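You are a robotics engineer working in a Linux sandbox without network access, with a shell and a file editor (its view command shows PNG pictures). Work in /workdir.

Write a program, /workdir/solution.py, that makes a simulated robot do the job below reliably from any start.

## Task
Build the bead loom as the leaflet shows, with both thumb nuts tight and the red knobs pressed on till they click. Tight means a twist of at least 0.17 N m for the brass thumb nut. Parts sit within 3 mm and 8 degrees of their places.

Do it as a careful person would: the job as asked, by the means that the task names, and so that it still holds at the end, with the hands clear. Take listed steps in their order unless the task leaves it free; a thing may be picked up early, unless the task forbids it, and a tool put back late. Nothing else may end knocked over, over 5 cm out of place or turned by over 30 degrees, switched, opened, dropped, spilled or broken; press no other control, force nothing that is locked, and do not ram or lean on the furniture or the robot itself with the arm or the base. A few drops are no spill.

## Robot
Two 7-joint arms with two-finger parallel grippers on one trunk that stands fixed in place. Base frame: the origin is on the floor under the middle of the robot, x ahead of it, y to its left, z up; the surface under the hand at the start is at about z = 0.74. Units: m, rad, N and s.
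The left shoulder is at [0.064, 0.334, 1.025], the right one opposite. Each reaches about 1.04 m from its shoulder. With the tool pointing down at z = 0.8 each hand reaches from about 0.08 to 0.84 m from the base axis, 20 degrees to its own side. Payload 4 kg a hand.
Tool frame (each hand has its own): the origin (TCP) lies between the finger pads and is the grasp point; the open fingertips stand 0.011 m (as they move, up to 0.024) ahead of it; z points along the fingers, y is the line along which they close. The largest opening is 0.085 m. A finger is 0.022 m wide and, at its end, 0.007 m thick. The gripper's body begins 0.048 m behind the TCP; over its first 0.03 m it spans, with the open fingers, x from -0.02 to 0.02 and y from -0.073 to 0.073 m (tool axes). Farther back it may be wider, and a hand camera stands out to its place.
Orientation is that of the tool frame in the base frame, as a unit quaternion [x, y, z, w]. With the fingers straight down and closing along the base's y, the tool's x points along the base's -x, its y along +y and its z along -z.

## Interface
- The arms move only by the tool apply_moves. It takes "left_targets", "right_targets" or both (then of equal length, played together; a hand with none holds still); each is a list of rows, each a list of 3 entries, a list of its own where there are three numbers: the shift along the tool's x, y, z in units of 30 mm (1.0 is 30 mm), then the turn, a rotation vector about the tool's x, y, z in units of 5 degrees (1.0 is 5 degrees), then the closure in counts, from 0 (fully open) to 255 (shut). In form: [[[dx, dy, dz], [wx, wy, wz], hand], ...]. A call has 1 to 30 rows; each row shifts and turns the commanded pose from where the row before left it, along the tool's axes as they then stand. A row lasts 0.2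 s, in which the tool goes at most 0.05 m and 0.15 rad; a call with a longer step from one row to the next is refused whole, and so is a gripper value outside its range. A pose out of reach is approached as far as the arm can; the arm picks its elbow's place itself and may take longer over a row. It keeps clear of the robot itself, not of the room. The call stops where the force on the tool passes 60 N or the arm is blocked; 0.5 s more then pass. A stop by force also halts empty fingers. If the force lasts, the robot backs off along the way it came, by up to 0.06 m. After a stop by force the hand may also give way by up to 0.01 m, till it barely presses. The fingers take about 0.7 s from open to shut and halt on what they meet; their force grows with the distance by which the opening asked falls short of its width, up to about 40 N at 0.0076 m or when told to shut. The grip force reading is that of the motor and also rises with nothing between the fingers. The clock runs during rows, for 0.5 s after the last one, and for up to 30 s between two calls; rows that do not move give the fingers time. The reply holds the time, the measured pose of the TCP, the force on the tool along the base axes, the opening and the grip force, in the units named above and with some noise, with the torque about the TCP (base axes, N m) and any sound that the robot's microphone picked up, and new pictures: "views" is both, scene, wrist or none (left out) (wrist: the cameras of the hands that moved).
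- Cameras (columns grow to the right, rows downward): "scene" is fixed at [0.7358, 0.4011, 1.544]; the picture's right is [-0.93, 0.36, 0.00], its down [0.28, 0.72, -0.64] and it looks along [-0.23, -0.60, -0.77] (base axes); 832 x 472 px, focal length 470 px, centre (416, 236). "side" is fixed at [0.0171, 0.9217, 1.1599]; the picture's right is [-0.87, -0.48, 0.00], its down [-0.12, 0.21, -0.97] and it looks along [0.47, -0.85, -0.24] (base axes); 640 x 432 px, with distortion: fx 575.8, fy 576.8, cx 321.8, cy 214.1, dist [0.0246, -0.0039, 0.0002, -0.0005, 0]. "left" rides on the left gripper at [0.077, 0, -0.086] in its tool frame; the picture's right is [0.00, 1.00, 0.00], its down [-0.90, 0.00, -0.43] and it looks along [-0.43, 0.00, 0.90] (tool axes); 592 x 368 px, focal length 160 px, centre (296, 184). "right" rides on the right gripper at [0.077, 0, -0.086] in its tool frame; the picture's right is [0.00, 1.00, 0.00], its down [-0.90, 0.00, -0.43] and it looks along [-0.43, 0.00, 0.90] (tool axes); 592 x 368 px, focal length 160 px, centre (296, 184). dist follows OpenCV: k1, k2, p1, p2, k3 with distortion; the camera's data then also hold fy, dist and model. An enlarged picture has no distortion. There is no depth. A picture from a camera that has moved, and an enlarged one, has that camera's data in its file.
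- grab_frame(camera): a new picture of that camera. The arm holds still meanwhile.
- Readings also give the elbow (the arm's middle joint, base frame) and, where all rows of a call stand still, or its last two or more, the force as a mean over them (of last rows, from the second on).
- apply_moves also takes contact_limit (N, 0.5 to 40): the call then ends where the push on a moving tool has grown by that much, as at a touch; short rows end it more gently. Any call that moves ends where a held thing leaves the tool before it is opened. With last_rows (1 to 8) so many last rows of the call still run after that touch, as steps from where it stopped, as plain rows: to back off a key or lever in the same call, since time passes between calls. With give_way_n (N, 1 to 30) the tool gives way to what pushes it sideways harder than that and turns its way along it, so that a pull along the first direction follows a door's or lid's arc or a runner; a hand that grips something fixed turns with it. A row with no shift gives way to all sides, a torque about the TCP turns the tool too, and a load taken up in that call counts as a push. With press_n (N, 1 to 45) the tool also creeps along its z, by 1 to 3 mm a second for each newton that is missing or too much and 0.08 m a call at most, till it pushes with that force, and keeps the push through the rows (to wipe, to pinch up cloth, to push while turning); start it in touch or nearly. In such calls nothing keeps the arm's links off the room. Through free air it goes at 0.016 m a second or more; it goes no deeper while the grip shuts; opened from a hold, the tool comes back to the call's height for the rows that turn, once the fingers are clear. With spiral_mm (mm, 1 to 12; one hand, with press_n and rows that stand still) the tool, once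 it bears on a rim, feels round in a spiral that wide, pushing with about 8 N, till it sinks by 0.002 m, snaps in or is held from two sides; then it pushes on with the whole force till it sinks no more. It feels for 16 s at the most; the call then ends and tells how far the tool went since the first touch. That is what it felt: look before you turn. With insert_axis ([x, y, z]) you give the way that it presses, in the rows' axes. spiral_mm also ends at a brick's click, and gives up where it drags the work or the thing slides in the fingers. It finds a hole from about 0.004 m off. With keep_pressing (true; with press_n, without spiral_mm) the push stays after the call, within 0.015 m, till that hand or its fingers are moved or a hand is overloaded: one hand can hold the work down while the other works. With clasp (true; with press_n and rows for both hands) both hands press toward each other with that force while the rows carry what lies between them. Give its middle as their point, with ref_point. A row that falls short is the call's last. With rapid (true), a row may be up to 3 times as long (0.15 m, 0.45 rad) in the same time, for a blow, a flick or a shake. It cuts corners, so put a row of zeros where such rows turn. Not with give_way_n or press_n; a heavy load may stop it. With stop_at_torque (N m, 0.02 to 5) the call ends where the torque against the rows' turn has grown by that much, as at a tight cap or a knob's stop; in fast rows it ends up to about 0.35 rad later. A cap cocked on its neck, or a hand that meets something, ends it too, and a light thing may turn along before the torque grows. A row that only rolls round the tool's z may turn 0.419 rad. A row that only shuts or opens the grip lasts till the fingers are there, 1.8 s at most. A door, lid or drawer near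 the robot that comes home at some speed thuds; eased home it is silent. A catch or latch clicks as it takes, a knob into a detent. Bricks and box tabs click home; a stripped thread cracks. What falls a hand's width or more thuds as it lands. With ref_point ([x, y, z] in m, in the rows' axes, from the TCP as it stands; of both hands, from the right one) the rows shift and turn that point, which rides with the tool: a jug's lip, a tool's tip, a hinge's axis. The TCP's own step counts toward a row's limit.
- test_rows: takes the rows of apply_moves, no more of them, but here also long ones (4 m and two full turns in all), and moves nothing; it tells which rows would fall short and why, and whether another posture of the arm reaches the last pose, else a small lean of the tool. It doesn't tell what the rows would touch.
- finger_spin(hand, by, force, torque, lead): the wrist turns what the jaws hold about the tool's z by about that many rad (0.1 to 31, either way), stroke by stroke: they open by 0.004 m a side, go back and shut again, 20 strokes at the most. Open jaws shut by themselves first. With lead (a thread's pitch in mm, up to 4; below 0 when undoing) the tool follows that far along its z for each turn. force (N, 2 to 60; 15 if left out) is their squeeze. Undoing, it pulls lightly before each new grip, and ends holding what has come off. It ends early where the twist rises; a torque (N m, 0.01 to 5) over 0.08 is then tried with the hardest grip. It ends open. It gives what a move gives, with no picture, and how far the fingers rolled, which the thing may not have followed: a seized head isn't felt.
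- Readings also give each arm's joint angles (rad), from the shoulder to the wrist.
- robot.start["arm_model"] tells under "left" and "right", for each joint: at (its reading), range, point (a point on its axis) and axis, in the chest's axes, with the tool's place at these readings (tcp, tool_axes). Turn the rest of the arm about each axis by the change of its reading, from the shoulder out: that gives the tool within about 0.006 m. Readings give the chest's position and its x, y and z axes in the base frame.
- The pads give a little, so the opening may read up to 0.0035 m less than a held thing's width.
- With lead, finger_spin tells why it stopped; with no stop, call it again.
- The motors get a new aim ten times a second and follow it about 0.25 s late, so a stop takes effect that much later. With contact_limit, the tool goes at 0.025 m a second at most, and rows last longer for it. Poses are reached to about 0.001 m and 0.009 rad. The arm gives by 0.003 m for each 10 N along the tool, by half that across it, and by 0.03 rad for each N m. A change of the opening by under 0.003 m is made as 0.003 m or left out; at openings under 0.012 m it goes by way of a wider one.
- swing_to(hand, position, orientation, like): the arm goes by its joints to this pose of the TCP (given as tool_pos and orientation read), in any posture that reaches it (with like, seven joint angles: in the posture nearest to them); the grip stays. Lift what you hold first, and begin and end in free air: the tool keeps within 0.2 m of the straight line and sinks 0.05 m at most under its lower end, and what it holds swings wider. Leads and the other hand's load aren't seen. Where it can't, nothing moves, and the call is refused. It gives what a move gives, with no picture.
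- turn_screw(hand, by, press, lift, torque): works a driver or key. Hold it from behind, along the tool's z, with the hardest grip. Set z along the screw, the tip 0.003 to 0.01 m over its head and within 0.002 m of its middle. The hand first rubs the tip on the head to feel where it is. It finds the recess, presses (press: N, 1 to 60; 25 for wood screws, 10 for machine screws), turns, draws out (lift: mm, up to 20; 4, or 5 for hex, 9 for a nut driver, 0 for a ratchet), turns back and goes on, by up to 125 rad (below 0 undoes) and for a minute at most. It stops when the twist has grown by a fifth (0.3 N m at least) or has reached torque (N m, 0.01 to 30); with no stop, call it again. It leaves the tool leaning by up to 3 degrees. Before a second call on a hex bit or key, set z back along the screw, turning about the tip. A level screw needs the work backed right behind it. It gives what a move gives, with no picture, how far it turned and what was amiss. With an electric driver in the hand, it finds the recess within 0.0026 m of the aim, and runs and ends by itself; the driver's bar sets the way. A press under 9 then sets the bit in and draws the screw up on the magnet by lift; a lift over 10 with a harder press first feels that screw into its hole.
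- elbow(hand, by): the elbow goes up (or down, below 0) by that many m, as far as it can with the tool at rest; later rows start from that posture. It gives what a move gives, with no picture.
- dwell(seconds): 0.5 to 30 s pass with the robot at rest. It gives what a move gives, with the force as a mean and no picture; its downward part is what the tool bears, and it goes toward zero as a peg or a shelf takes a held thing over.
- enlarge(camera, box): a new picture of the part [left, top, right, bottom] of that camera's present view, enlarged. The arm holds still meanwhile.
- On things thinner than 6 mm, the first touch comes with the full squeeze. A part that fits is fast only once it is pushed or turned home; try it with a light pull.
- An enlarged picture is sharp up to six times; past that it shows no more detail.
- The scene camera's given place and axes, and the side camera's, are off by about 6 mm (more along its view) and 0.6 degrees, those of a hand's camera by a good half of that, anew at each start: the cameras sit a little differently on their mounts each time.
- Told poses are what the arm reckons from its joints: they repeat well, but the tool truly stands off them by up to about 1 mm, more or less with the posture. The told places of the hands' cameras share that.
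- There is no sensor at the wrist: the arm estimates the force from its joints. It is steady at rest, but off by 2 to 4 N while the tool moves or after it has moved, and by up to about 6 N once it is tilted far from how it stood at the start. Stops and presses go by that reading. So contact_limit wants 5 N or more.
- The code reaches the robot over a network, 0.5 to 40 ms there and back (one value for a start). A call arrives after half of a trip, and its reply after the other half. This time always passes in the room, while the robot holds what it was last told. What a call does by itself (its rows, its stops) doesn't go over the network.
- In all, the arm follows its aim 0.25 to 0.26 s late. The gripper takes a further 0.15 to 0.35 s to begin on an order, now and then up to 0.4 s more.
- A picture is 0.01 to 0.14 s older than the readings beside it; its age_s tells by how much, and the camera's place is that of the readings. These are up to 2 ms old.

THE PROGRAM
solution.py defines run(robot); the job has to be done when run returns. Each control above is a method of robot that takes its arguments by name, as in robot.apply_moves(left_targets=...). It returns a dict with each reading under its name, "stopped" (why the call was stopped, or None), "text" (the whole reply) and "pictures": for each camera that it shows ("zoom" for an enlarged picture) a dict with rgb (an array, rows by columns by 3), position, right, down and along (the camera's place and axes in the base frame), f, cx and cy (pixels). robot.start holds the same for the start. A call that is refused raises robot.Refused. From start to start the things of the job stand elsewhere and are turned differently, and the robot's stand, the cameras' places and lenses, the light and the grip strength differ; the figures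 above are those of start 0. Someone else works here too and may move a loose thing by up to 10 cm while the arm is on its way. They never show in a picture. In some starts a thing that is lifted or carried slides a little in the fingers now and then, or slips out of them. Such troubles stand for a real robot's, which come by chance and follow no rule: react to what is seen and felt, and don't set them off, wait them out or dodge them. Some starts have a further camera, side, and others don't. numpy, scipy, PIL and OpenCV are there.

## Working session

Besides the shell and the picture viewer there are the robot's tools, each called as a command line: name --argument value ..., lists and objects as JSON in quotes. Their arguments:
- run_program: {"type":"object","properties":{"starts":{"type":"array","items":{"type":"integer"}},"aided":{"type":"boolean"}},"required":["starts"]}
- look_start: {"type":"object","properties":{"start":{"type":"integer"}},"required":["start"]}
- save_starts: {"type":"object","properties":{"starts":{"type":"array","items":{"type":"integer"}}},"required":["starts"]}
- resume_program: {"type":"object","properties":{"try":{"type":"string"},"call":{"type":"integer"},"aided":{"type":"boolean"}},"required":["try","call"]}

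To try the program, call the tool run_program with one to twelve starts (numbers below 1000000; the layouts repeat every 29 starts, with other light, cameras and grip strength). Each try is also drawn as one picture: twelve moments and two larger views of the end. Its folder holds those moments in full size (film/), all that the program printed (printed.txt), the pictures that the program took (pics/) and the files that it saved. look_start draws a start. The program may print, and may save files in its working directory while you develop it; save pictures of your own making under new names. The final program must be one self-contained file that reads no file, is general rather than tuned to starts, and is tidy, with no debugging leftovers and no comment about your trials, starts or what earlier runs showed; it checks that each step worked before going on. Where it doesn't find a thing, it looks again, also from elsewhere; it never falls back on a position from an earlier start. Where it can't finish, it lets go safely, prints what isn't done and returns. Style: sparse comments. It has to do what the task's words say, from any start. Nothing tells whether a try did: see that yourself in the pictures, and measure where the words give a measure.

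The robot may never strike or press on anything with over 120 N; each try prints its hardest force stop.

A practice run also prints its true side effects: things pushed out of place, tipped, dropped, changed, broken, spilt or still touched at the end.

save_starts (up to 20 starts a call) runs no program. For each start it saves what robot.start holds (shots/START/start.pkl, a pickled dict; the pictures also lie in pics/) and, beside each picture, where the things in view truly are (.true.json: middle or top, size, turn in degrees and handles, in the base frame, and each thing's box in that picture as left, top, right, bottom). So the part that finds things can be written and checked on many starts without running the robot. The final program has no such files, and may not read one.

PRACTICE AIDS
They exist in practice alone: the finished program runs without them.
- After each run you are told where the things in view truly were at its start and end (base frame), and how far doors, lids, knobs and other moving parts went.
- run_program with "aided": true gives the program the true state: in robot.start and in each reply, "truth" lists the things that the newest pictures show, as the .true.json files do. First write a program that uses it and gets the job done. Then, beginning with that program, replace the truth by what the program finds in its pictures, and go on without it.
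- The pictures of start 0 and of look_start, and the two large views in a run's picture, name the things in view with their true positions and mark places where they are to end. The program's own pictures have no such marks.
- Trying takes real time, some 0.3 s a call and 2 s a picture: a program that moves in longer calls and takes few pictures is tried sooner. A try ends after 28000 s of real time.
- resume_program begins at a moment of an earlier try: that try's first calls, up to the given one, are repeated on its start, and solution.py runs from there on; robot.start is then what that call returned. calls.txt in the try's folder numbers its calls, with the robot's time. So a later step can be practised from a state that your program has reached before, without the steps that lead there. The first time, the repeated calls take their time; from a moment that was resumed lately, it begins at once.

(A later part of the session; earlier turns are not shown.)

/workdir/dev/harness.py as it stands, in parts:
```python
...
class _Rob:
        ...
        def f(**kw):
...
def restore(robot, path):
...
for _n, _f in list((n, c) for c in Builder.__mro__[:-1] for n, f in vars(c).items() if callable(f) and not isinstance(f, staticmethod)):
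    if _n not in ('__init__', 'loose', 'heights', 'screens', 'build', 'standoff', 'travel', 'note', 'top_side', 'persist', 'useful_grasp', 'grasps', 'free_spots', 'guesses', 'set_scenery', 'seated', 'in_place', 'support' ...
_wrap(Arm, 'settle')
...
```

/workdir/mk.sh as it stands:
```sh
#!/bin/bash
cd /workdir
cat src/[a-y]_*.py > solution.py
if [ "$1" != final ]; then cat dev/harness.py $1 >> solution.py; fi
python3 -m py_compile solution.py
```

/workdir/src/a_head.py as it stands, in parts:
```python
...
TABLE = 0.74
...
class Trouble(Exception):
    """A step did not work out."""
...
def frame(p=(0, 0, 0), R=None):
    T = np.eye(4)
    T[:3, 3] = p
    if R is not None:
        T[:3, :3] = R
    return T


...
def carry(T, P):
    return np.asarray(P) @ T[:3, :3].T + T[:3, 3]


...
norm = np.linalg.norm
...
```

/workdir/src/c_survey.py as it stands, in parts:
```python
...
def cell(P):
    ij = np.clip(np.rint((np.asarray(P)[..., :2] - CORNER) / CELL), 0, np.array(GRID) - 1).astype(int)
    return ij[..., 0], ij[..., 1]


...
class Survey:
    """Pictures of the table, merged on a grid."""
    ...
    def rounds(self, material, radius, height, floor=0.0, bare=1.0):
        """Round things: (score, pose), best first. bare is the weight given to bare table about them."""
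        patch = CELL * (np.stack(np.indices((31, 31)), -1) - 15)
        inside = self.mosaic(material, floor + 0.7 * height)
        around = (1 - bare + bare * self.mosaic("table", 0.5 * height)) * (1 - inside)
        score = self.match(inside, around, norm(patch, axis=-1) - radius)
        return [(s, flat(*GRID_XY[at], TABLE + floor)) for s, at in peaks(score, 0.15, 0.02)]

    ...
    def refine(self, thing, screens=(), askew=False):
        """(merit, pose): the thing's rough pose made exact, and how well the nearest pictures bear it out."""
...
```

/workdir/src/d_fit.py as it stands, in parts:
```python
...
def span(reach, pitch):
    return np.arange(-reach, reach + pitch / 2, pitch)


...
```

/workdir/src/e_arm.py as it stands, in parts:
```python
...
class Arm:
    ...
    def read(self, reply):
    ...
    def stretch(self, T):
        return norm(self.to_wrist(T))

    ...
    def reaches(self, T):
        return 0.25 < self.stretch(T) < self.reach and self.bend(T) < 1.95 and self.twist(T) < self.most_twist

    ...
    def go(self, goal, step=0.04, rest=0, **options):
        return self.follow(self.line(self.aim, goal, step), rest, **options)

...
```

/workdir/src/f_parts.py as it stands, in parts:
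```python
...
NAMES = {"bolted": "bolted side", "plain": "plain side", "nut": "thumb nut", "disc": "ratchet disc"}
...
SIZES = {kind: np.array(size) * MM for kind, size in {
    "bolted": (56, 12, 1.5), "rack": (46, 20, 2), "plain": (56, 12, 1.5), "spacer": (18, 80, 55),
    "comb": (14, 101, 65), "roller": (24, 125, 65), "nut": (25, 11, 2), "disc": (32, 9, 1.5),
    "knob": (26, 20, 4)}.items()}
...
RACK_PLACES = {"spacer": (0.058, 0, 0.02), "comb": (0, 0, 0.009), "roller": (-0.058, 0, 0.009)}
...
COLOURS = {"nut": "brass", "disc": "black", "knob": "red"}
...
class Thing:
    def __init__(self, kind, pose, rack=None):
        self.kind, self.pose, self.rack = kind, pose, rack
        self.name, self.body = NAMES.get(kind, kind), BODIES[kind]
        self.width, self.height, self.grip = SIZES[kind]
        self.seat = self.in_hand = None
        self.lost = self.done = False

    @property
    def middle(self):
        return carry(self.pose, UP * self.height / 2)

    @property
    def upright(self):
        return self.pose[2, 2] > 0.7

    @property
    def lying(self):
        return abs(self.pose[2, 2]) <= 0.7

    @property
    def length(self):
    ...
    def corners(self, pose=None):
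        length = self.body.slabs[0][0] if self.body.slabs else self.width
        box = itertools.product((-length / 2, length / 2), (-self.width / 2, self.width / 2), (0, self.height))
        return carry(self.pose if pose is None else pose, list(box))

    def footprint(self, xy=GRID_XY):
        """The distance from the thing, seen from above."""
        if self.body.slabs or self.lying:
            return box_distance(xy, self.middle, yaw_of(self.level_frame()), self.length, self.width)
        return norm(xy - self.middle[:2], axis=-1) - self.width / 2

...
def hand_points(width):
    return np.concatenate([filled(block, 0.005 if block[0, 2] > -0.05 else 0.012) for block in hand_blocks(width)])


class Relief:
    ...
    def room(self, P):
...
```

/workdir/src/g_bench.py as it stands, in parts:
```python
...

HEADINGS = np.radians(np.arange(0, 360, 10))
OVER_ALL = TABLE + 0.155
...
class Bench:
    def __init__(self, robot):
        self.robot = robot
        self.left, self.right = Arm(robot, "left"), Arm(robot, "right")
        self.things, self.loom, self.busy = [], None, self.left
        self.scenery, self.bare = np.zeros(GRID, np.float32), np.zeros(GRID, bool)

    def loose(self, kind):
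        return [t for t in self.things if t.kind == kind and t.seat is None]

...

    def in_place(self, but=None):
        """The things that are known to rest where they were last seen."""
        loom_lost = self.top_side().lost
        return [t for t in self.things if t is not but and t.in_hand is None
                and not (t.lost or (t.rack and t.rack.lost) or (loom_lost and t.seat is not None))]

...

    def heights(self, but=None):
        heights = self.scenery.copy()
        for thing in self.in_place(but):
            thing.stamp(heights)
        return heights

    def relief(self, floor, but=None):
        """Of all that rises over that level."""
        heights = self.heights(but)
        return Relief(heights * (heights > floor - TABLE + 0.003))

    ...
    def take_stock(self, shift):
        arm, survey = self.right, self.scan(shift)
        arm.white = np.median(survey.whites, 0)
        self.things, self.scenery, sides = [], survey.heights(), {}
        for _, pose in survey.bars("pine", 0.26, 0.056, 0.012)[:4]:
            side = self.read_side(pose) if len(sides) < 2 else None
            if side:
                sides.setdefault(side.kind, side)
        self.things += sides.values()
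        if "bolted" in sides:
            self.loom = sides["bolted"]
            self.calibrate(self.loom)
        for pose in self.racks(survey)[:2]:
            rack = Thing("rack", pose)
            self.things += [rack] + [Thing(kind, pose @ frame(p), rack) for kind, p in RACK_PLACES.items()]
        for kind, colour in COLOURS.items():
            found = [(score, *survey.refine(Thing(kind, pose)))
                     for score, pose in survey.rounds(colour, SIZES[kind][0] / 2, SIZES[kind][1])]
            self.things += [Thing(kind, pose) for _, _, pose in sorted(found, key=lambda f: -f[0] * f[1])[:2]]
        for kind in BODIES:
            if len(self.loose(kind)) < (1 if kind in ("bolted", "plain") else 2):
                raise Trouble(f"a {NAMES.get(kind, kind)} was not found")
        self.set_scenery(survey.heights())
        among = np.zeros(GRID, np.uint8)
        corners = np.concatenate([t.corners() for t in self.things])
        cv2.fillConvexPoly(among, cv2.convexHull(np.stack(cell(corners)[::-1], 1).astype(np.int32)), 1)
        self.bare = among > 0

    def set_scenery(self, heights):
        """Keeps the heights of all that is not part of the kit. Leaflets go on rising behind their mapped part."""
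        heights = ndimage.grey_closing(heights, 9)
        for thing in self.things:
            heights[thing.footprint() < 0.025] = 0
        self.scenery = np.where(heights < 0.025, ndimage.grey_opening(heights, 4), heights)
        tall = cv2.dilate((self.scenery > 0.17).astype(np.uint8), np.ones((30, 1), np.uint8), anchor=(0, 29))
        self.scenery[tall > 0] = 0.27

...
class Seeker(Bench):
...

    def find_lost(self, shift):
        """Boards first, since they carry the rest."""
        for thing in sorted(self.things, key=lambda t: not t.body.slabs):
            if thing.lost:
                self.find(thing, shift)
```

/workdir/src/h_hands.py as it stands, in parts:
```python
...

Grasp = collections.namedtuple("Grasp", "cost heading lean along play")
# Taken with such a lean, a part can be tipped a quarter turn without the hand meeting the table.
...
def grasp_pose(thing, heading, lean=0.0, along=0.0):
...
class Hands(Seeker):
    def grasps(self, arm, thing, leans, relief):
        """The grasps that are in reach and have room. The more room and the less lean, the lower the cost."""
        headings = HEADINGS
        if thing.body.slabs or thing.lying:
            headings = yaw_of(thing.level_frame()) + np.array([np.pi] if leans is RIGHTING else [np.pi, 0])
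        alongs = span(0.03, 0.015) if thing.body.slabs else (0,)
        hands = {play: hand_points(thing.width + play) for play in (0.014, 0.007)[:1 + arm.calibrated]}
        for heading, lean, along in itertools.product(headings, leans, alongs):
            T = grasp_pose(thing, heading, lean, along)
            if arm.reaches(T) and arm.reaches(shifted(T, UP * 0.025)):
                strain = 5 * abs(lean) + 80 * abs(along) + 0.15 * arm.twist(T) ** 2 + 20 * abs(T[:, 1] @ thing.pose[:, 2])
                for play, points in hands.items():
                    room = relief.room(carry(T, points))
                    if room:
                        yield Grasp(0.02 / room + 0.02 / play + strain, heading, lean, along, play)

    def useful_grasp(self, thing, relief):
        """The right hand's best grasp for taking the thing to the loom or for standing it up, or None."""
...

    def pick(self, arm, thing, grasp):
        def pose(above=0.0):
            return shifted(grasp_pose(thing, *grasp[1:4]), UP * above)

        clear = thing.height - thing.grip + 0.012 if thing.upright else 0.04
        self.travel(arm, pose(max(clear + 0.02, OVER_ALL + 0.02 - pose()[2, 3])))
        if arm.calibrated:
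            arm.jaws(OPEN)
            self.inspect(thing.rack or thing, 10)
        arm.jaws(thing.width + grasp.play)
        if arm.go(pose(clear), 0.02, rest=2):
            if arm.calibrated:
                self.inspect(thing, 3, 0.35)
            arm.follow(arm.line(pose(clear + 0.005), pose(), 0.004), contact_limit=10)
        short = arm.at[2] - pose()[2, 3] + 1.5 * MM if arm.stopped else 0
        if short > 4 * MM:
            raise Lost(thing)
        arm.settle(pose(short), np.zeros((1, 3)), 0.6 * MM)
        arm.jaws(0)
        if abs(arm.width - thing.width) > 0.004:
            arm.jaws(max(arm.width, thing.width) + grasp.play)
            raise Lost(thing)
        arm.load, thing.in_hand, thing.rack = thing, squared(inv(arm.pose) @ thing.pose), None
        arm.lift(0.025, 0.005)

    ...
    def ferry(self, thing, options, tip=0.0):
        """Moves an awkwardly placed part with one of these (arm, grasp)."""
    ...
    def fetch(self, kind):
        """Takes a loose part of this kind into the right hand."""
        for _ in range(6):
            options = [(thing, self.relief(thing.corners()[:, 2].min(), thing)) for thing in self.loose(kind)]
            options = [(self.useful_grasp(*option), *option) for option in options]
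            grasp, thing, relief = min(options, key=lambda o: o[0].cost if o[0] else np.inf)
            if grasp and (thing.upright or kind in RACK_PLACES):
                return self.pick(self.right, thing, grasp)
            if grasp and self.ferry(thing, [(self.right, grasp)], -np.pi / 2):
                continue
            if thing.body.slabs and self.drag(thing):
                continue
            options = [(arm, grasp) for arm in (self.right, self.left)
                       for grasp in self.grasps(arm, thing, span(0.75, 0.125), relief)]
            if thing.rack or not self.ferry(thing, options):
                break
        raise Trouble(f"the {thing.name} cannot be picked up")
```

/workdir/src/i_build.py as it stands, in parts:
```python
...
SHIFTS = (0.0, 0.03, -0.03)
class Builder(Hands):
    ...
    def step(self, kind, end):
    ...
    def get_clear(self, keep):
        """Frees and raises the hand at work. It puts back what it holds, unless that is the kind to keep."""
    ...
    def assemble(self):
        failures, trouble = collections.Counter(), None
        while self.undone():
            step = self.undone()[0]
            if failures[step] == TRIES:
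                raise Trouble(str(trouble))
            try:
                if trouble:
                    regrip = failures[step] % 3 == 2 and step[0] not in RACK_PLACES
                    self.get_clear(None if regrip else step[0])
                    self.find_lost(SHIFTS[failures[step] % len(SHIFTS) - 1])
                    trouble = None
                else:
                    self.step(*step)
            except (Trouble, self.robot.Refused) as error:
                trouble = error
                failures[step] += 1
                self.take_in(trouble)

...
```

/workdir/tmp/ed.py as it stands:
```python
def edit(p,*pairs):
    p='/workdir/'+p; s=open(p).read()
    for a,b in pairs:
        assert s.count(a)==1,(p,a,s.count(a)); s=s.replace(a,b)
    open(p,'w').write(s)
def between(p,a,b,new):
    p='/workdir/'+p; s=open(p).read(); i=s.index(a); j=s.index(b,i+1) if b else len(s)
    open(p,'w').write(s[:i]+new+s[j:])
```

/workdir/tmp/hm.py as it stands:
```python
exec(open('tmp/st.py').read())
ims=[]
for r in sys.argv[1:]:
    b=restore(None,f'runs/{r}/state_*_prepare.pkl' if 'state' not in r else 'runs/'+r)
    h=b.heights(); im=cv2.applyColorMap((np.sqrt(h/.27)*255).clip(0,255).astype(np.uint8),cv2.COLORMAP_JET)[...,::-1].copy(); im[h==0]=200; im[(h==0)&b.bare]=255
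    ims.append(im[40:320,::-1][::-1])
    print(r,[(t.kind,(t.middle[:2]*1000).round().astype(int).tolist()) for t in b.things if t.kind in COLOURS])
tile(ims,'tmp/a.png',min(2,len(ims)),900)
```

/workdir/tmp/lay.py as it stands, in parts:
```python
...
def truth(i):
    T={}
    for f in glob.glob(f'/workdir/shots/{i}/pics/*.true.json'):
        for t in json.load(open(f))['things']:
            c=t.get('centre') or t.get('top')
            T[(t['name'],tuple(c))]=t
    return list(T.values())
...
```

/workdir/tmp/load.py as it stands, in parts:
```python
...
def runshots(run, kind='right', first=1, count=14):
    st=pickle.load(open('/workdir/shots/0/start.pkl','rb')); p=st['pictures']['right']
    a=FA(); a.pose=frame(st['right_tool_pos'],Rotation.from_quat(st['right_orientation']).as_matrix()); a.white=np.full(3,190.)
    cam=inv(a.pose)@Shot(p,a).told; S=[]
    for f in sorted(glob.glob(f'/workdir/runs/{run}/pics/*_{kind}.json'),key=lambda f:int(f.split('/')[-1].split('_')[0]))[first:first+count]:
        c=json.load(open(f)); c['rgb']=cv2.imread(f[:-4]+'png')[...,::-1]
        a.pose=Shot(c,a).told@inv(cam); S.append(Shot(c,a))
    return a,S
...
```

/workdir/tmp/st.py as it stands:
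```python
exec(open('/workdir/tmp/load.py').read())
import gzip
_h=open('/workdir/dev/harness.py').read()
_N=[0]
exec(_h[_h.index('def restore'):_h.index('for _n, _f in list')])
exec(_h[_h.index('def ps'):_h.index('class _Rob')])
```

View /workdir/tmp/a.jpg

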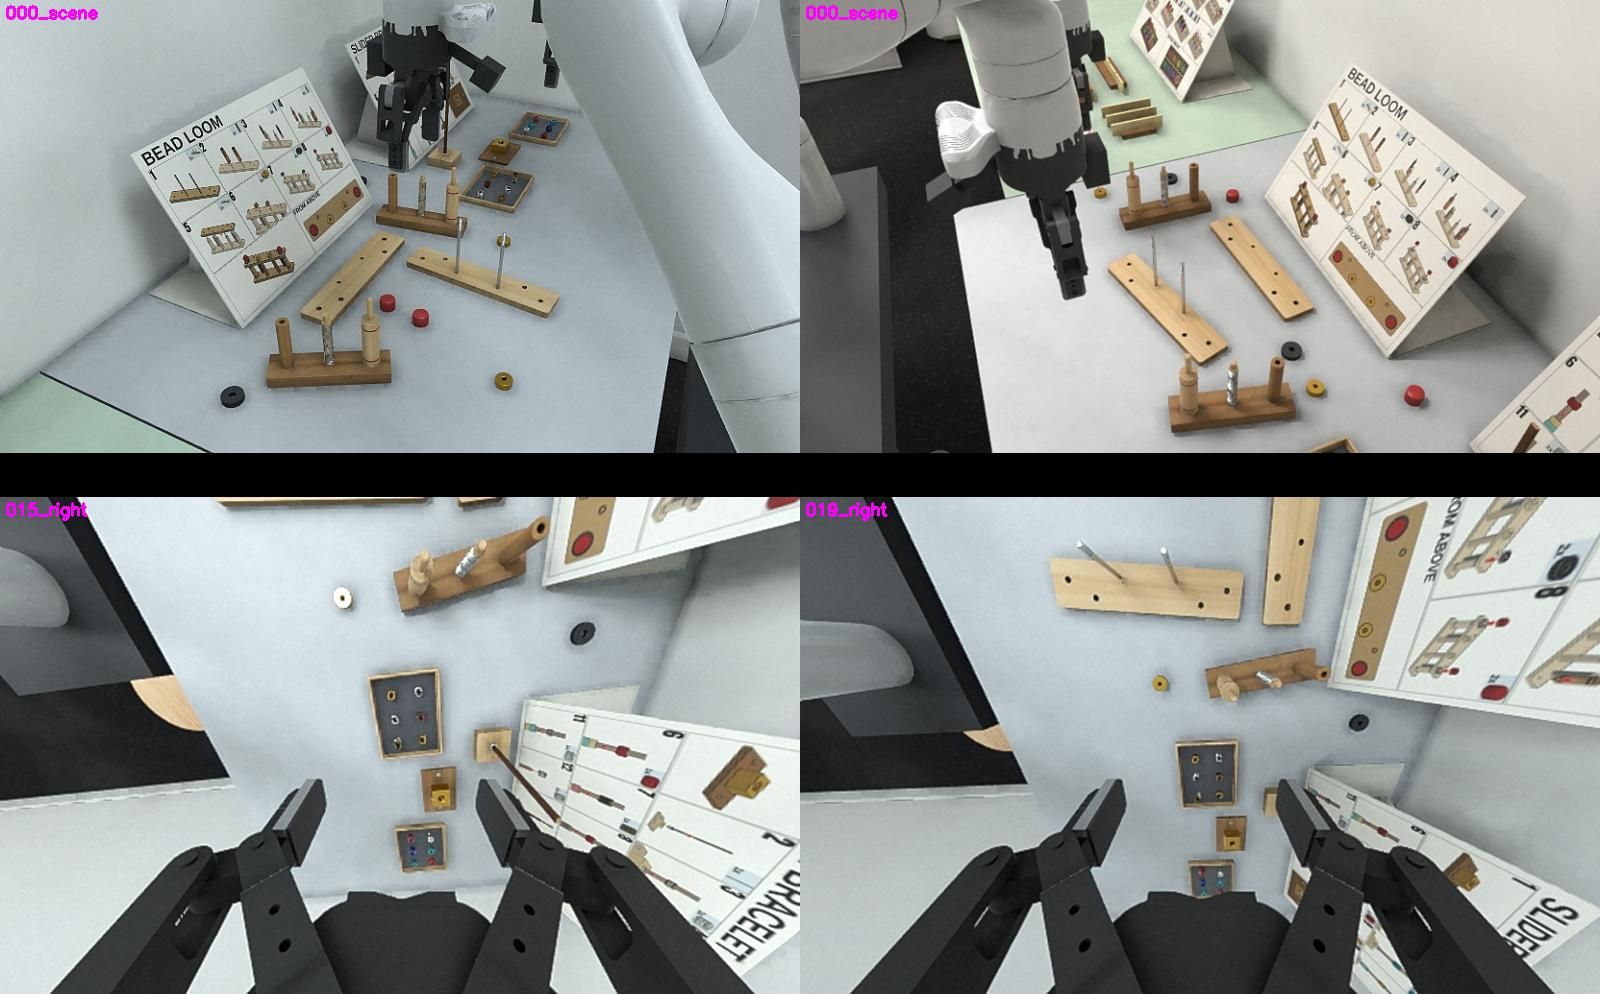

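```bash
cd /workdir && cat > tmp/x1.py <<'E'
exec(open('tmp/st.py').read())
b=restore(None,'runs/023_start9/state_*_prepare.pkl')
for a in (b.left,b.right): a.most_twist=2.4; a.upper=.4208; a.fore=.3144
b.things=[t for t in b.things if t.kind not in RACK_PLACES and t.kind!='plain']
t=b.loose('disc')[1];R=b.relief(TABLE,t);P0=hand_points(.039);arm=b.right
print(arm.shoulder,arm.reach,arm.hand_length)
for h in (-.35,0,.17,.35,.52):
  for l in (.375,.5,.625,.75,.875):
    T=grasp_pose(t,h,l);P=carry(T,P0);below=R.grown[0][cell(P)];bad=(below>0)&(P[:,2]-TABLE<below+.00125)
    print(h,l,round(arm.stretch(T),3),arm.reaches(T),R.room(P),bad.sum(),(P0[bad][:1]*1000).round(),P[bad][:1],below[bad][:1])
from lay import truth
print([(t['name'],t['centre']) for t in truth(28) if 'nut' in t['name']])
P=np.array([t['centre'][:2]+[i] for i in range(29) for t in truth(i) if t['name'].split()[0] in ('red','brass','black')])
print(P[(P[:,0]>.78)].tolist()); print(P[:,1].min(),P[:,1].max(),P[:,0].min())
E
python3 tmp/x1.py
```

```text
[ 0.06  -0.33   1.025] 0.7192692422350988 0.30950008077543373
-0.35 0.375 0.695 True 0.0 549 [[-14. -47. -18.]] [[ 0.85  -0.427  0.779]] [0.12]
-0.35 0.5 0.659 True 0.0 601 [[-14. -47. -18.]] [[ 0.847 -0.426  0.776]] [0.12]
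-0.35 0.625 0.625 True 0.0 613 [[-14. -47. -18.]] [[ 0.845 -0.426  0.773]] [0.129]
-0.35 0.75 0.594 True 0.0 615 [[-14. -43. -15.]] [[ 0.842 -0.429  0.767]] [0.12]
-0.35 0.875 0.568 True 0.0 624 [[-14. -43. -15.]] [[ 0.839 -0.428  0.764]] [0.099]
0 0.375 0.695 True 0.0 256 [[-14. -50. -21.]] [[ 0.831 -0.429  0.781]] [0.091]
0 0.5 0.659 True 0.0 212 [[-14. -50. -21.]] [[ 0.829 -0.429  0.778]] [0.083]
0 0.625 0.626 True 0.0 178 [[-14. -50. -21.]] [[ 0.826 -0.429  0.775]] [0.078]
0 0.75 0.595 True 0.0 147 [[-14. -47. -18.]] [[ 0.824 -0.432  0.769]] [0.039]
0 0.875 0.569 True 0.0 133 [[-14. -47. -18.]] [[ 0.821 -0.432  0.765]] [0.039]
0.17 0.375 0.701 True 0.0 96 [[  0. -50. -21.]] [[ 0.836 -0.431  0.786]] [0.083]
0.17 0.5 0.668 True 0.0 53 [[-14. -50. -19.]] [[ 0.821 -0.434  0.777]] [0.039]
0.17 0.625 0.637 True 0.0 31 [[ -9. -50. -21.]] [[ 0.821 -0.434  0.778]] [0.039]
0.17 0.75 0.608 True 0.0 12 [[-19. -48. -19.]] [[ 0.812 -0.438  0.767]] [0.027]
0.17 0.875 0.585 True 0.0 9 [[-14. -50. -21.]] [[ 0.81  -0.436  0.767]] [0.027]
0.35 0.375 0.712 True 0.0 22 [[ 19. -52. -23.]] [[ 0.843 -0.429  0.796]] [0.12]
0.35 0.5 0.682 True 0.0 5 [[ 19. -53. -28.]] [[ 0.836 -0.43   0.801]] [0.083]
0.35 0.625 0.655 True 0.0 4 [[-19.  63. -71.]] [[ 0.818 -0.56   0.813]] [0.078]
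0.35 0.75 0.631 True 0.0 4 [[-14.  63. -71.]] [[ 0.813 -0.562  0.808]] [0.069]
0.35 0.875 0.611 True 0.0 6 [[  0.  62. -66.]] [[ 0.818 -0.559  0.807]] [0.078]
0.52 0.375 0.725 False 0.0 18 [[-19.  63. -71.]] [[ 0.846 -0.557  0.826]] [0.126]
0.52 0.5 0.7 True 0.0 35 [[-19.  62. -66.]] [[ 0.84  -0.559  0.816]] [0.106]
0.52 0.625 0.677 True 0.0 71 [[-19.  61. -61.]] [[ 0.835 -0.561  0.805]] [0.083]
0.52 0.75 0.658 True 0.0 114 [[-19.  59. -52.]] [[ 0.834 -0.559  0.791]] [0.083]
0.52 0.875 0.643 True 0.0 167 [[-19.  57. -47.]] [[ 0.831 -0.559  0.78 ]] [0.083]
[('brass thumb nut', [0.574, 0.191, 0.745]), ('brass thumb nut', [0.736, -0.368, 0.745])]
[[0.809, 0.093, 0.0], [0.795, -0.518, 2.0], [0.91, -0.476, 4.0], [0.878, 0.107, 4.0], [0.843, -0.523, 5.0], [0.787, 0.027, 5.0], [0.814, -0.427, 7.0], [0.818, 0.161, 7.0], [0.792, -0.039, 8.0], [0.855, -0.479, 9.0], [0.803, 0.072, 10.0], [0.798, 0.071, 12.0], [0.814, 0.091, 17.0], [0.783, -0.502, 17.0], [0.857, 0.103, 18.0], [0.824, -0.465, 18.0], [0.834, -0.442, 19.0], [0.789, -0.481, 20.0], [0.862, 0.149, 21.0], [0.801, -0.427, 21.0], [0.817, -0.412, 22.0], [0.8, -0.512, 27.0], [0.81, 0.079, 28.0], [0.857, -0.433, 28.0]]
-0.599 0.191 0.359
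```

```bash
cd /workdir && cat > tmp/stock.py <<'E'
exec(open('tmp/st.py').read())
from lay import truth
for r in sys.argv[1:]:
    b=restore(None,f'runs/{r}/state_*_prepare.pkl'); a,S=runshots(r); a.mount=b.right.mount; a.white=b.right.white
    sv=Survey(S); T=truth(int(r.split('start')[1])%29); H=ndimage.grey_closing(sv.heights(),9); o=[]
    for kind,colour in COLOURS.items():
        found=[(score,*sv.refine(Thing(kind,pose))) for score,pose in sv.rounds(colour,SIZES[kind][0]/2,SIZES[kind][1])]
        o.append(kind)
        for s,m,p in sorted(found,key=lambda f:-f[0]*f[1])[:4]:
            ok=min(norm(p[:2,3]-t['centre'][:2]) for t in T if kind in t['name'])<.012
            if ok or s*m>.05: o.append('%s%.2f,%.2f,h%d'%('*' if ok else '',s,m,H[cell(p[:2,3])]*1000))
    print(r[4:],*o,flush=True)
E
python3 tmp/stock.py 023_start{28,1,2,3,5} > tmp/o1.txt & python3 tmp/stock.py 023_start{7,8,9,10,22} > tmp/o2.txt; wait; cat tmp/o1.txt tmp/o2.txt
```

```text
start28 nut *0.80,0.90,h9 0.51,0.35,h40 0.45,0.29,h75 0.47,0.23,h71 disc *0.99,0.96,h9 *0.58,0.42,h0 0.47,0.30,h0 0.34,0.20,h0 knob *0.74,0.96,h22 *0.66,0.91,h22 *0.48,0.96,h22 0.21,0.40,h100
start1 nut *0.90,0.96,h8 *0.86,0.96,h8 0.52,0.40,h38 0.53,0.27,h20 disc *0.95,0.97,h8 *0.94,0.97,h14 0.43,0.35,h0 0.39,0.34,h0 knob *0.95,0.94,h14 *0.90,0.93,h14 *0.23,0.39,h8 0.27,0.29,h81
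start2 nut *0.87,0.97,h15 *0.53,0.81,h15 0.42,0.36,h60 0.48,0.28,h39 disc *0.99,0.97,h8 *0.98,0.97,h8 0.47,0.39,h0 0.34,0.29,h0 knob *0.93,0.97,h15 *0.86,0.97,h15 0.41,0.21,h0 0.31,0.21,h0
start3 nut *0.90,0.97,h9 *0.89,0.91,h15 0.54,0.31,h50 0.39,0.27,h34 disc *0.98,0.96,h9 *0.96,0.97,h9 0.49,0.36,h0 0.33,0.20,h0 knob *0.95,0.97,h15 *0.94,0.97,h15 0.42,0.38,h0 0.32,0.31,h0
start5 nut *0.92,0.96,h9 *0.84,0.95,h9 0.47,0.31,h39 0.47,0.25,h56 disc *0.99,0.97,h9 *0.96,0.96,h9 0.49,0.42,h0 0.32,0.28,h0 knob *0.98,0.97,h15 *0.95,0.96,h15 0.42,0.31,h0 0.30,0.33,h0
start7 nut *0.95,0.86,h8 *0.76,0.82,h15 0.44,0.44,h33 0.46,0.34,h49 disc *0.97,0.97,h15 *0.97,0.96,h0 0.49,0.33,h0 0.41,0.23,h0 knob *0.99,0.97,h15 *0.93,0.96,h15 0.26,0.32,h78 0.23,0.33,h82
start8 nut *0.86,0.96,h15 *0.78,0.93,h15 0.56,0.22,h60 0.46,0.22,h60 disc *0.95,0.97,h8 *0.93,0.93,h15 0.50,0.41,h8 0.32,0.22,h0 knob *0.97,0.96,h21 *0.90,0.97,h15 0.45,0.37,h0 0.31,0.37,h0
start9 nut *0.71,0.85,h15 *0.65,0.76,h15 0.52,0.37,h33 0.44,0.38,h15 disc *0.98,0.96,h8 *0.95,0.96,h8 0.45,0.28,h0 0.41,0.26,h0 knob *0.97,0.97,h15 *0.97,0.95,h15 0.25,0.25,h82 0.23,0.25,h0
start10 nut *0.92,0.96,h8 *0.85,0.96,h8 0.45,0.47,h32 0.53,0.37,h49 disc *0.95,0.97,h8 *0.94,0.97,h8 0.50,0.35,h0 0.40,0.25,h0 knob *0.94,0.97,h14 *0.86,0.93,h8 0.23,0.32,h85 0.31,0.22,h0
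start22 nut *0.85,0.94,h14 *0.78,0.93,h14 0.50,0.31,h38 0.47,0.27,h21 disc *0.94,0.96,h8 *0.91,0.97,h8 0.40,0.25,h0 0.36,0.28,h0 knob *0.98,0.96,h14 *0.84,0.96,h14 0.24,0.27,h82 0.30,0.20,h0
```

```bash
cd /workdir && cat > /tmp/e5.py <<'E'
exec(open('/workdir/tmp/ed.py').read())
edit('src/g_bench.py',('np.arange(0, 360, 10)','np.arange(0, 360, 5)'),
('''    def heights(self, but=None):
        heights = self.scenery.copy()
''','''    def heights(self, but=None, trim=0):
        heights = ndimage.grey_erosion(self.scenery, 2 * trim + 1)
'''),
('''but=None):
        """Of all that rises over that level."""
        heights = self.heights(but)
''','''but=None, trim=0):
        """Of all that rises over that level."""
        heights = self.heights(but, trim)
'''),
('''        for thing in self.things:
            heights[thing.footprint() < 0.025] = 0''','''        for thing in self.in_place():
            heights[thing.footprint() < 0.025] = 0'''),
('[t.corners() for t in self.things]','[t.corners() for t in self.in_place()]'),
('''    def find_lost(self, shift):
        """Boards first, since they carry the rest."""
        for thing in sorted(self.things, key=lambda t: not t.body.slabs):
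            if thing.lost:
''','''    def find_lost(self, kind, shift):
        """Boards first, since they carry the rest; then the parts of this kind."""
        for thing in sorted(self.things, key=lambda t: not t.body.slabs):
            if thing.lost and (thing.body.slabs or thing.kind == kind):
'''))
between('src/g_bench.py','        for kind, colour in COLOURS.items():','        self.set_scenery','''        for kind, count in (("bolted", 1), ("plain", 1), ("rack", 2)):
            if len(self.loose(kind)) < count:
                raise Trouble(f"a {NAMES.get(kind, kind)} was not found")
        for kind, colour in COLOURS.items():
            found = [(score, *survey.refine(Thing(kind, pose)))
                     for score, pose in survey.rounds(colour, SIZES[kind][0] / 2, SIZES[kind][1])]
            for score, merit, pose in sorted(found + 2 * [(0, 0, self.loom.pose)], key=lambda f: -f[0] * f[1])[:2]:
                self.things.append(Thing(kind, pose))
                self.things[-1].lost = score * merit < 0.3
''')
edit('src/h_hands.py',
('''            options = [(arm, grasp) for arm in (self.right, self.left)
                       for grasp in self.grasps(arm, thing, span(0.75, 0.125), relief)]
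            if thing.rack or not self.ferry(thing, options):
''','''            if thing.rack or not self.ferry(thing, self.any_grasps(thing)):
'''),
('''            options = [(thing, self.relief(thing.corners()[:, 2].min(), thing)) for thing in self.loose(kind)]
            options = [(self.useful_grasp(*option), *option) for option in options]
            grasp, thing, relief = min(''','''            options = [(self.useful_grasp(t, self.relief(t.underside, t)), t) for t in self.loose(kind)]
            grasp, thing = min('''),
('''    def pick(self''','''    def any_grasps(self, thing):
        """(arm, grasp) for both hands. The map draws the scenery a little too wide, so at need it is trimmed."""
        for trim in range(3):
            relief = self.relief(thing.underside, thing, trim)
            options = [(arm, grasp) for arm in (self.right, self.left)
                       for grasp in self.grasps(arm, thing, np.arange(-0.7, 0.95, 0.1), relief)]
            if options:
                break
        return options

    def pick(self'''),
('if arm.go(pose(clear), 0.02, rest=2):','if arm.go(pose(clear), 0.02, rest=2, **({"contact_limit": 12} if grasp.room < 0.01 else {})):'),
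('"cost heading lean along play"','"cost heading lean along play room"'),
('heading, lean, along, play)','heading, lean, along, play, room)'))
edit('src/f_parts.py',('''    @property
    def upright(self):''','''    @property
    def underside(self):
        return self.corners()[:, 2].min()

    @property
    def upright(self):'''))
between('src/i_build.py','''            try:
                if trouble:''','''            except (Trouble, self.robot.Refused) as error:
                trouble = error
                failures''','''            try:
                if trouble:
                    regrip = failures[step] % 3 == 2 and step[0] not in RACK_PLACES
                    self.get_clear(None if regrip else step[0])
                self.find_lost(step[0], SHIFTS[failures[step] // 2 % len(SHIFTS)])
                self.step(*step)
                trouble = None
''')
edit('dev/harness.py',("'undone', 'assemble')","'undone', 'assemble', 'any_grasps', 'find_lost')"))
E
python3 /tmp/e5.py; python3 tmp/plan.py 023_start{9,22} ; ./mk.sh
```

```text
023_start9 r:pla c5.9 l0.00 r:dis c14.9 l0.80 ->(0.71,-0.46) 24 s
023_start22 r:pla c7.6 l-0.12 r:kno c9.4 l-0.38 19 s
```

run_program --starts '[28,9]'

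```text
start 28: the program ran to its end; ended at 30 s after 6 calls; force stops 0; side effects: none; picture: runs/028_start28/film.png
truly, at the start (base frame, m): bolted loom side middle [0.59, -0.138, 0.801], turned 106.0 degrees; plain loom side middle [0.773, -0.11, 0.746], turned 95.0 degrees; oak spacer tube middle [0.731, 0.084, 0.8], turned -92.0 degrees; spring comb middle [0.673, 0.086, 0.8], turned -92.0 degrees; warp roller middle [0.615, 0.089, 0.812], turned -92.0 degrees; black ratchet disc middle [0.717, 0.185, 0.744], turned 20.0 degrees; oak spacer tube middle [0.668, -0.369, 0.8], turned -104.0 degrees; spring comb middle [0.612, -0.354, 0.8], turned -104.0 degrees; warp roller middle [0.556, -0.34, 0.812], turned -104.0 degrees; black ratchet disc middle [0.737, -0.297, 0.744], turned 89.0 degrees; brass thumb nut middle [0.574, 0.191, 0.745], turned 176.0 degrees; red roller knob middle [0.81, 0.079, 0.75], turned -26.0 degrees; brass thumb nut middle [0.736, -0.368, 0.745], turned -168.0 degrees; red roller knob middle [0.857, -0.433, 0.75], turned -46.0 degrees; oak parts rack middle [0.673, 0.086, 0.758], turned -92.0 degrees; white pot lid middle [0.497, 0.335, 0.745], turned -90.0 degrees
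truly, at the end (base frame, m): bolted loom side middle [0.59, -0.138, 0.801], turned 106.0 degrees; plain loom side middle [0.773, -0.11, 0.746], turned 95.0 degrees; oak spacer tube middle [0.731, 0.084, 0.8], turned -92.0 degrees; spring comb middle [0.673, 0.086, 0.8], turned -92.0 degrees; warp roller middle [0.615, 0.089, 0.812], turned -92.0 degrees; black ratchet disc middle [0.717, 0.185, 0.744], turned 20.0 degrees; oak spacer tube middle [0.668, -0.369, 0.8], turned -104.0 degrees; spring comb middle [0.612, -0.354, 0.8], turned -104.0 degrees; warp roller middle [0.556, -0.34, 0.812], turned -104.0 degrees; black ratchet disc middle [0.737, -0.297, 0.744], turned 89.0 degrees; brass thumb nut middle [0.574, 0.191, 0.745], turned 176.0 degrees; red roller knob middle [0.81, 0.079, 0.75], turned -26.0 degrees; brass thumb nut middle [0.736, -0.368, 0.745], turned -168.0 degrees; red roller knob middle [0.857, -0.433, 0.75], turned -46.0 degrees; white pot lid middle [0.497, 0.495, 0.745], turned -90.0 degrees; white pot lid middle [0.497, 0.415, 0.745], turned -90.0 degrees
AttributeError: 'NoneType' object has no attribute 'lost'
real 16 s; []

start 9: the program ran to its end; ended at 13 s after 4 calls; force stops 0; side effects: none; picture: runs/028_start9/film.png
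truly, at the start (base frame, m): bolted loom side middle [0.504, -0.264, 0.801], turned 174.0 degrees; plain loom side middle [0.698, -0.185, 0.746], turned 89.0 degrees; oak spacer tube middle [0.674, 0.053, 0.8], turned -61.0 degrees; spring comb middle [0.623, 0.024, 0.8], turned -61.0 degrees; warp roller middle [0.573, -0.004, 0.812], turned -61.0 degrees; black ratchet disc middle [0.717, 0.121, 0.744], turned -2.0 degrees; oak spacer tube middle [0.724, -0.376, 0.8], turned -82.0 degrees; spring comb middle [0.666, -0.384, 0.8], turned -82.0 degrees; warp roller middle [0.609, -0.393, 0.812], turned -82.0 degrees; black ratchet disc middle [0.855, -0.479, 0.744], turned -85.0 degrees; brass thumb nut middle [0.398, -0.064, 0.745], turned 44.0 degrees; red roller knob middle [0.553, -0.129, 0.75], turned 92.0 degrees; brass thumb nut middle [0.504, -0.393, 0.745], turned -8.0 degrees; red roller knob middle [0.615, -0.138, 0.75], turned 130.0 degrees; gold barrel bead middle [0.554, -0.536, 0.749], turned -110.0 degrees; silver ribbed spacer middle [0.554, -0.58, 0.748], turned -73.0 degrees
truly, at the end (base frame, m): bolted loom side middle [0.504, -0.264, 0.801], turned 174.0 degrees; plain loom side middle [0.698, -0.185, 0.746], turned 89.0 degrees; oak spacer tube middle [0.674, 0.053, 0.8], turned -61.0 degrees; spring comb middle [0.623, 0.024, 0.8], turned -61.0 degrees; warp roller middle [0.573, -0.004, 0.812], turned -61.0 degrees; black ratchet disc middle [0.717, 0.121, 0.744], turned -2.0 degrees; oak spacer tube middle [0.724, -0.376, 0.8], turned -82.0 degrees; spring comb middle [0.666, -0.384, 0.8], turned -82.0 degrees; warp roller middle [0.609, -0.393, 0.812], turned -82.0 degrees; black ratchet disc middle [0.855, -0.479, 0.744], turned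 -85.0 degrees; brass thumb nut middle [0.398, -0.064, 0.745], turned 44.0 degrees; red roller knob middle [0.553, -0.129, 0.75], turned 92.0 degrees; brass thumb nut middle [0.504, -0.393, 0.745], turned -8.0 degrees; red roller knob middle [0.615, -0.138, 0.75], turned 130.0 degrees; white pot lid middle [0.397, 0.445, 0.745], turned -90.0 degrees; teal cord reel middle [0.487, 0.42, 0.757], turned -90.0 degrees
AttributeError: 'NoneType' object has no attribute 'lost'
real 7 s; []
```

```bash
cd /workdir && python3 - <<'E'
exec(open('/workdir/tmp/ed.py').read())
edit('src/g_bench.py',('self.things, self.loom, self.busy = [], None, self.left','self.things, self.loom, self.busy = [], Thing("bolted", frame()), self.left'))
E
./mk.sh; cut -c1-250 runs/028_start28/log.txt | head -8
```

```text
[0] prepare
[0]  park right
[4]  take_stock 0
[4]   scan 0
[4]    park left
[6] Traceback (most recent call last):
  File "solution.py", line 1941, in run
    try: main(_Rob(robot))
```

run_program --starts '[28]'

```text
start 28: the program ran to its end; ended at 1306 s after 805 calls; force stops 0; side effects: none; picture: runs/029_start28/film.png
truly, at the start (base frame, m): bolted loom side middle [0.59, -0.138, 0.801], turned 106.0 degrees; plain loom side middle [0.773, -0.11, 0.746], turned 95.0 degrees; oak spacer tube middle [0.731, 0.084, 0.8], turned -92.0 degrees; spring comb middle [0.673, 0.086, 0.8], turned -92.0 degrees; warp roller middle [0.615, 0.089, 0.812], turned -92.0 degrees; black ratchet disc middle [0.717, 0.185, 0.744], turned 20.0 degrees; oak spacer tube middle [0.668, -0.369, 0.8], turned -104.0 degrees; spring comb middle [0.612, -0.354, 0.8], turned -104.0 degrees; warp roller middle [0.556, -0.34, 0.812], turned -104.0 degrees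; black ratchet disc middle [0.737, -0.297, 0.744], turned 89.0 degrees; brass thumb nut middle [0.574, 0.191, 0.745], turned 176.0 degrees; red roller knob middle [0.81, 0.079, 0.75], turned -26.0 degrees; brass thumb nut middle [0.736, -0.368, 0.745], turned -168.0 degrees; red roller knob middle [0.857, -0.433, 0.75], turned -46.0 degrees; oak parts rack middle [0.673, 0.086, 0.758], turned -92.0 degrees; white pot lid middle [0.497, 0.335, 0.745], turned -90.0 degrees
truly, at the end (base frame, m): bolted loom side middle [0.59, -0.133, 0.801], turned 99.0 degrees; plain loom side middle [0.59, -0.133, 0.838], turned 98.0 degrees; oak spacer tube middle [0.595, -0.094, 0.792], turned -101.0 degrees; spring comb middle [0.565, -0.062, 0.792], turned -137.0 degrees; warp roller middle [0.579, -0.024, 0.804], turned -64.0 degrees; black ratchet disc middle [0.579, -0.024, 0.848], turned 0.0 degrees; oak spacer tube middle [0.607, -0.169, 0.792], turned -112.0 degrees; spring comb middle [0.587, -0.208, 0.792], turned -62.0 degrees; warp roller middle [0.611, -0.24, 0.804], turned -141.0 degrees; black ratchet disc middle [0.611, -0.24, 0.848], turned 113.0 degrees; brass thumb nut middle [0.596, -0.094, 0.849], turned -99.0 degrees; red roller knob middle [0.579, -0.024, 0.865], turned -28.0 degrees; brass thumb nut middle [0.607, -0.169, 0.849], turned 141.0 degrees; red roller knob middle [0.611, -0.24, 0.864], turned -41.0 degrees; white pot lid middle [0.497, 0.495, 0.745], turned -90.0 degrees; white pot lid middle [0.497, 0.415, 0.745], turned -90.0 degrees
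[ WARN:0@478.182] global loadsave.cpp:1063 imwrite_ Unsupported depth image for selected encoder is fallbacked to CV_8U.
real 1790 s; ['454:line_up:the thumb nut slipped out of the fingers']
```

```bash
cd /workdir; python3 tmp/brief.py 029_start28; grep -n -A32 '!!! Slipped' runs/029_start28/log.txt | cut -c1-170; grep -E "mount|review" -A1 runs/029_start28/log.txt | cut -c1-200
```

```text
029_start28   | 92 spacer 1: loom(-0.9,-1.0,-0.4)  | 123 comb -1: loom(-1.7,-0.9,0.5)  | 157 comb 1: loom(0.6,-0.2,0.2) spiral[-0.5,-0.5,-9.7]  | 187 roller -1: loom(-0.4,-0.5,0.1) spiral[-0.6,-0.6,-9.6]  | 216 roller 1: loom(0.0,-0.5,0.1) slid(-1.4,0.0,0) spiral[-1.6,3.2,-0.4]  | 246 plain 0: loom(-4.5,4.0,-1.7) drag loom(0.1,0.0,0.0)  | 310 nut -1: slid(0.8,-1.3,25)  | 442 nut 1: thud !!! Slipped the thumb nut slipped out of the finge   | 592 disc -1: slid(0.8,-1.2,29)  | 621 disc 1: ferry  | 688 knob -1: snap  | 731 knob 1: ferry slid(0.6,-1.9,30) snap
403:[454]    !!! Slipped the thumb nut slipped out of the fingers
404-[454] take_in the thumb nut slipped out of t
405-[454] get_clear nut
406-[455] find nut[573. 182. 890.] 0
407-[455]  look_around .. 0.17
408-[463]  identify <<run_path>.Survey object at 0 nut[573. 182. 890.]
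409-[463]   leads <<run_path>.Survey object at 0 nut[573. 182. 890.]
410-[463]    best_way <<run_path>.Survey object at 0 nut[573. 182. 890.] (nut[585. 180. 745.],nut[585. 180. 745.][ 0. -0. -1.],nut[585. 180. 752.][1. 0. 0.],nut[585. 180.
411-[463]     -> (0.6562,nut[586. 181. 746.])
412-[463]    best_way <<run_path>.Survey object at 0 nut[573. 182. 890.] (nut[483. 345. 745.],nut[483. 345. 745.][ 0. -0. -1.],nut[483. 345. 752.][1. 0. 0.],nut[483. 345.
413-[463]     -> (0.2045,nut[487. 345. 752.][-0.72  0.69 -0.  ])
414-[463]    best_way <<run_path>.Survey object at 0 nut[573. 182. 890.] (nut[485. 325. 745.],nut[485. 325. 745.][ 0. -0. -1.],nut[485. 325. 752.][1. 0. 0.],nut[485. 325.
415-[463]     -> (0.2108,nut[487. 327. 753.][0.69 0.73 0.  ])
416-[463]    best_way <<run_path>.Survey object at 0 nut[573. 182. 890.] (nut[502. 352. 745.],nut[502. 352. 745.][ 0. -0. -1.],nut[502. 352. 752.][1. 0. 0.],nut[502. 352.
417-[463]     -> (0.2279,nut[502. 349. 752.][ 0.3   0.95 -0.  ])
418-[463]    best_way <<run_path>.Survey object at 0 nut[573. 182. 890.] (nut[505. 322. 745.],nut[505. 322. 745.][ 0. -0. -1.],nut[505. 322. 752.][1. 0. 0.],nut[505. 322.
419-[463]     -> (0.2182,nut[496. 320. 753.][ 0.15  0.99 -0.  ])
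420-[463]    best_way <<run_path>.Survey object at 0 nut[573. 182. 890.] (nut[595. -95. 851.],nut[595. -95. 853.],nut[595. -95. 855.],nut[595. -95. 857.],nut[595. -95. 85
421-[463]     -> (0,nut[595. -95. 851.])
422-[463]   look_around .. 0.0325
423-[471]   best_way <<run_path>.Survey object at 0 nut[573. 182. 890.] (nut[586. 181. 746.],nut[585. 180. 745.],nut[585. 180. 745.][ 0. -0. -1.],nut[585. 180. 752.][1. 0
424-[471]    -> (0.5023,nut[586. 181. 746.])
425-[471]   right_way_round <<run_path>.Survey object at 0 nut[586. 181. 746.] ((<<run_path>.Body object at 0x7,[ 590.6 -134.5  741.2] yaw 100.7 ax [0. 0.]),(<<run_path>.
426-[471]    -> nut[586. 181. 746.]
427-[471]   -> True
428-[471] step nut 1
429-[471]  put_on nut 1
430-[471]   fetch nut
431-[471]    pick right nut[586. 181. 746.] (2.854,0.7854,0.125,0,0.014,0.025)
432-[473]     inspect nut[586. 181. 746.] 10
433-[474]      fit nut #80 share 0.71 n 79 [585.8 180.6 740.6] yaw -1.1 ax [-0.  0.] d [-0.15  0.02 -0.06] [ -0.  -0. -19.]
434-[476]     inspect nut[586. 181. 746.] 3 0.35
435-[477]      fit nut #81 share 0.75 n 83 [585.7 180.2 740.9] yaw -1.4 ax [-0.  0.] d [ 0.06 -0.13  0.27] [-0. -0. -4.]
[57]    mount [-2.51 -3.8   4.96] [-1.59 -3.07 -2.24]
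[57]      bolted [ 590.8 -137.4  741.2] yaw 106.3 ax [-0.  0.]
--
[246]   review
[246]    hover_across [ 588.6 -140.7  741.2] yaw 106.8 ax [0. 0.] 0.2 0.077
--
[417]      > apply_moves {'stop_at_torque': 0.26} ['stopped in row 12 (right hand): the torque grew by the amount asked; the commanded pose is now the measured one'] t 701.7 [0.6071, -0.1692, 0.8691] 
[417]    turned_along nut[ 606. -170.  851.]
--
[428]      > apply_moves {'stop_at_torque': 0.26} ['stopped in row 4 (right hand): the torque grew by the amount asked; the commanded pose is now the measured one'] t 716.0 [0.6071, -0.1692, 0.8691] F
[428]    turned_along nut[ 607. -169.  851.]
--
[578]      > apply_moves {'stop_at_torque': 0.26} ['stopped in row 13 (right hand): the torque grew by the amount asked; the commanded pose is now the measured one'] t 958.3 [0.5952, -0.0933, 0.8693] 
[578]    turned_along nut[595. -94. 851.]
```

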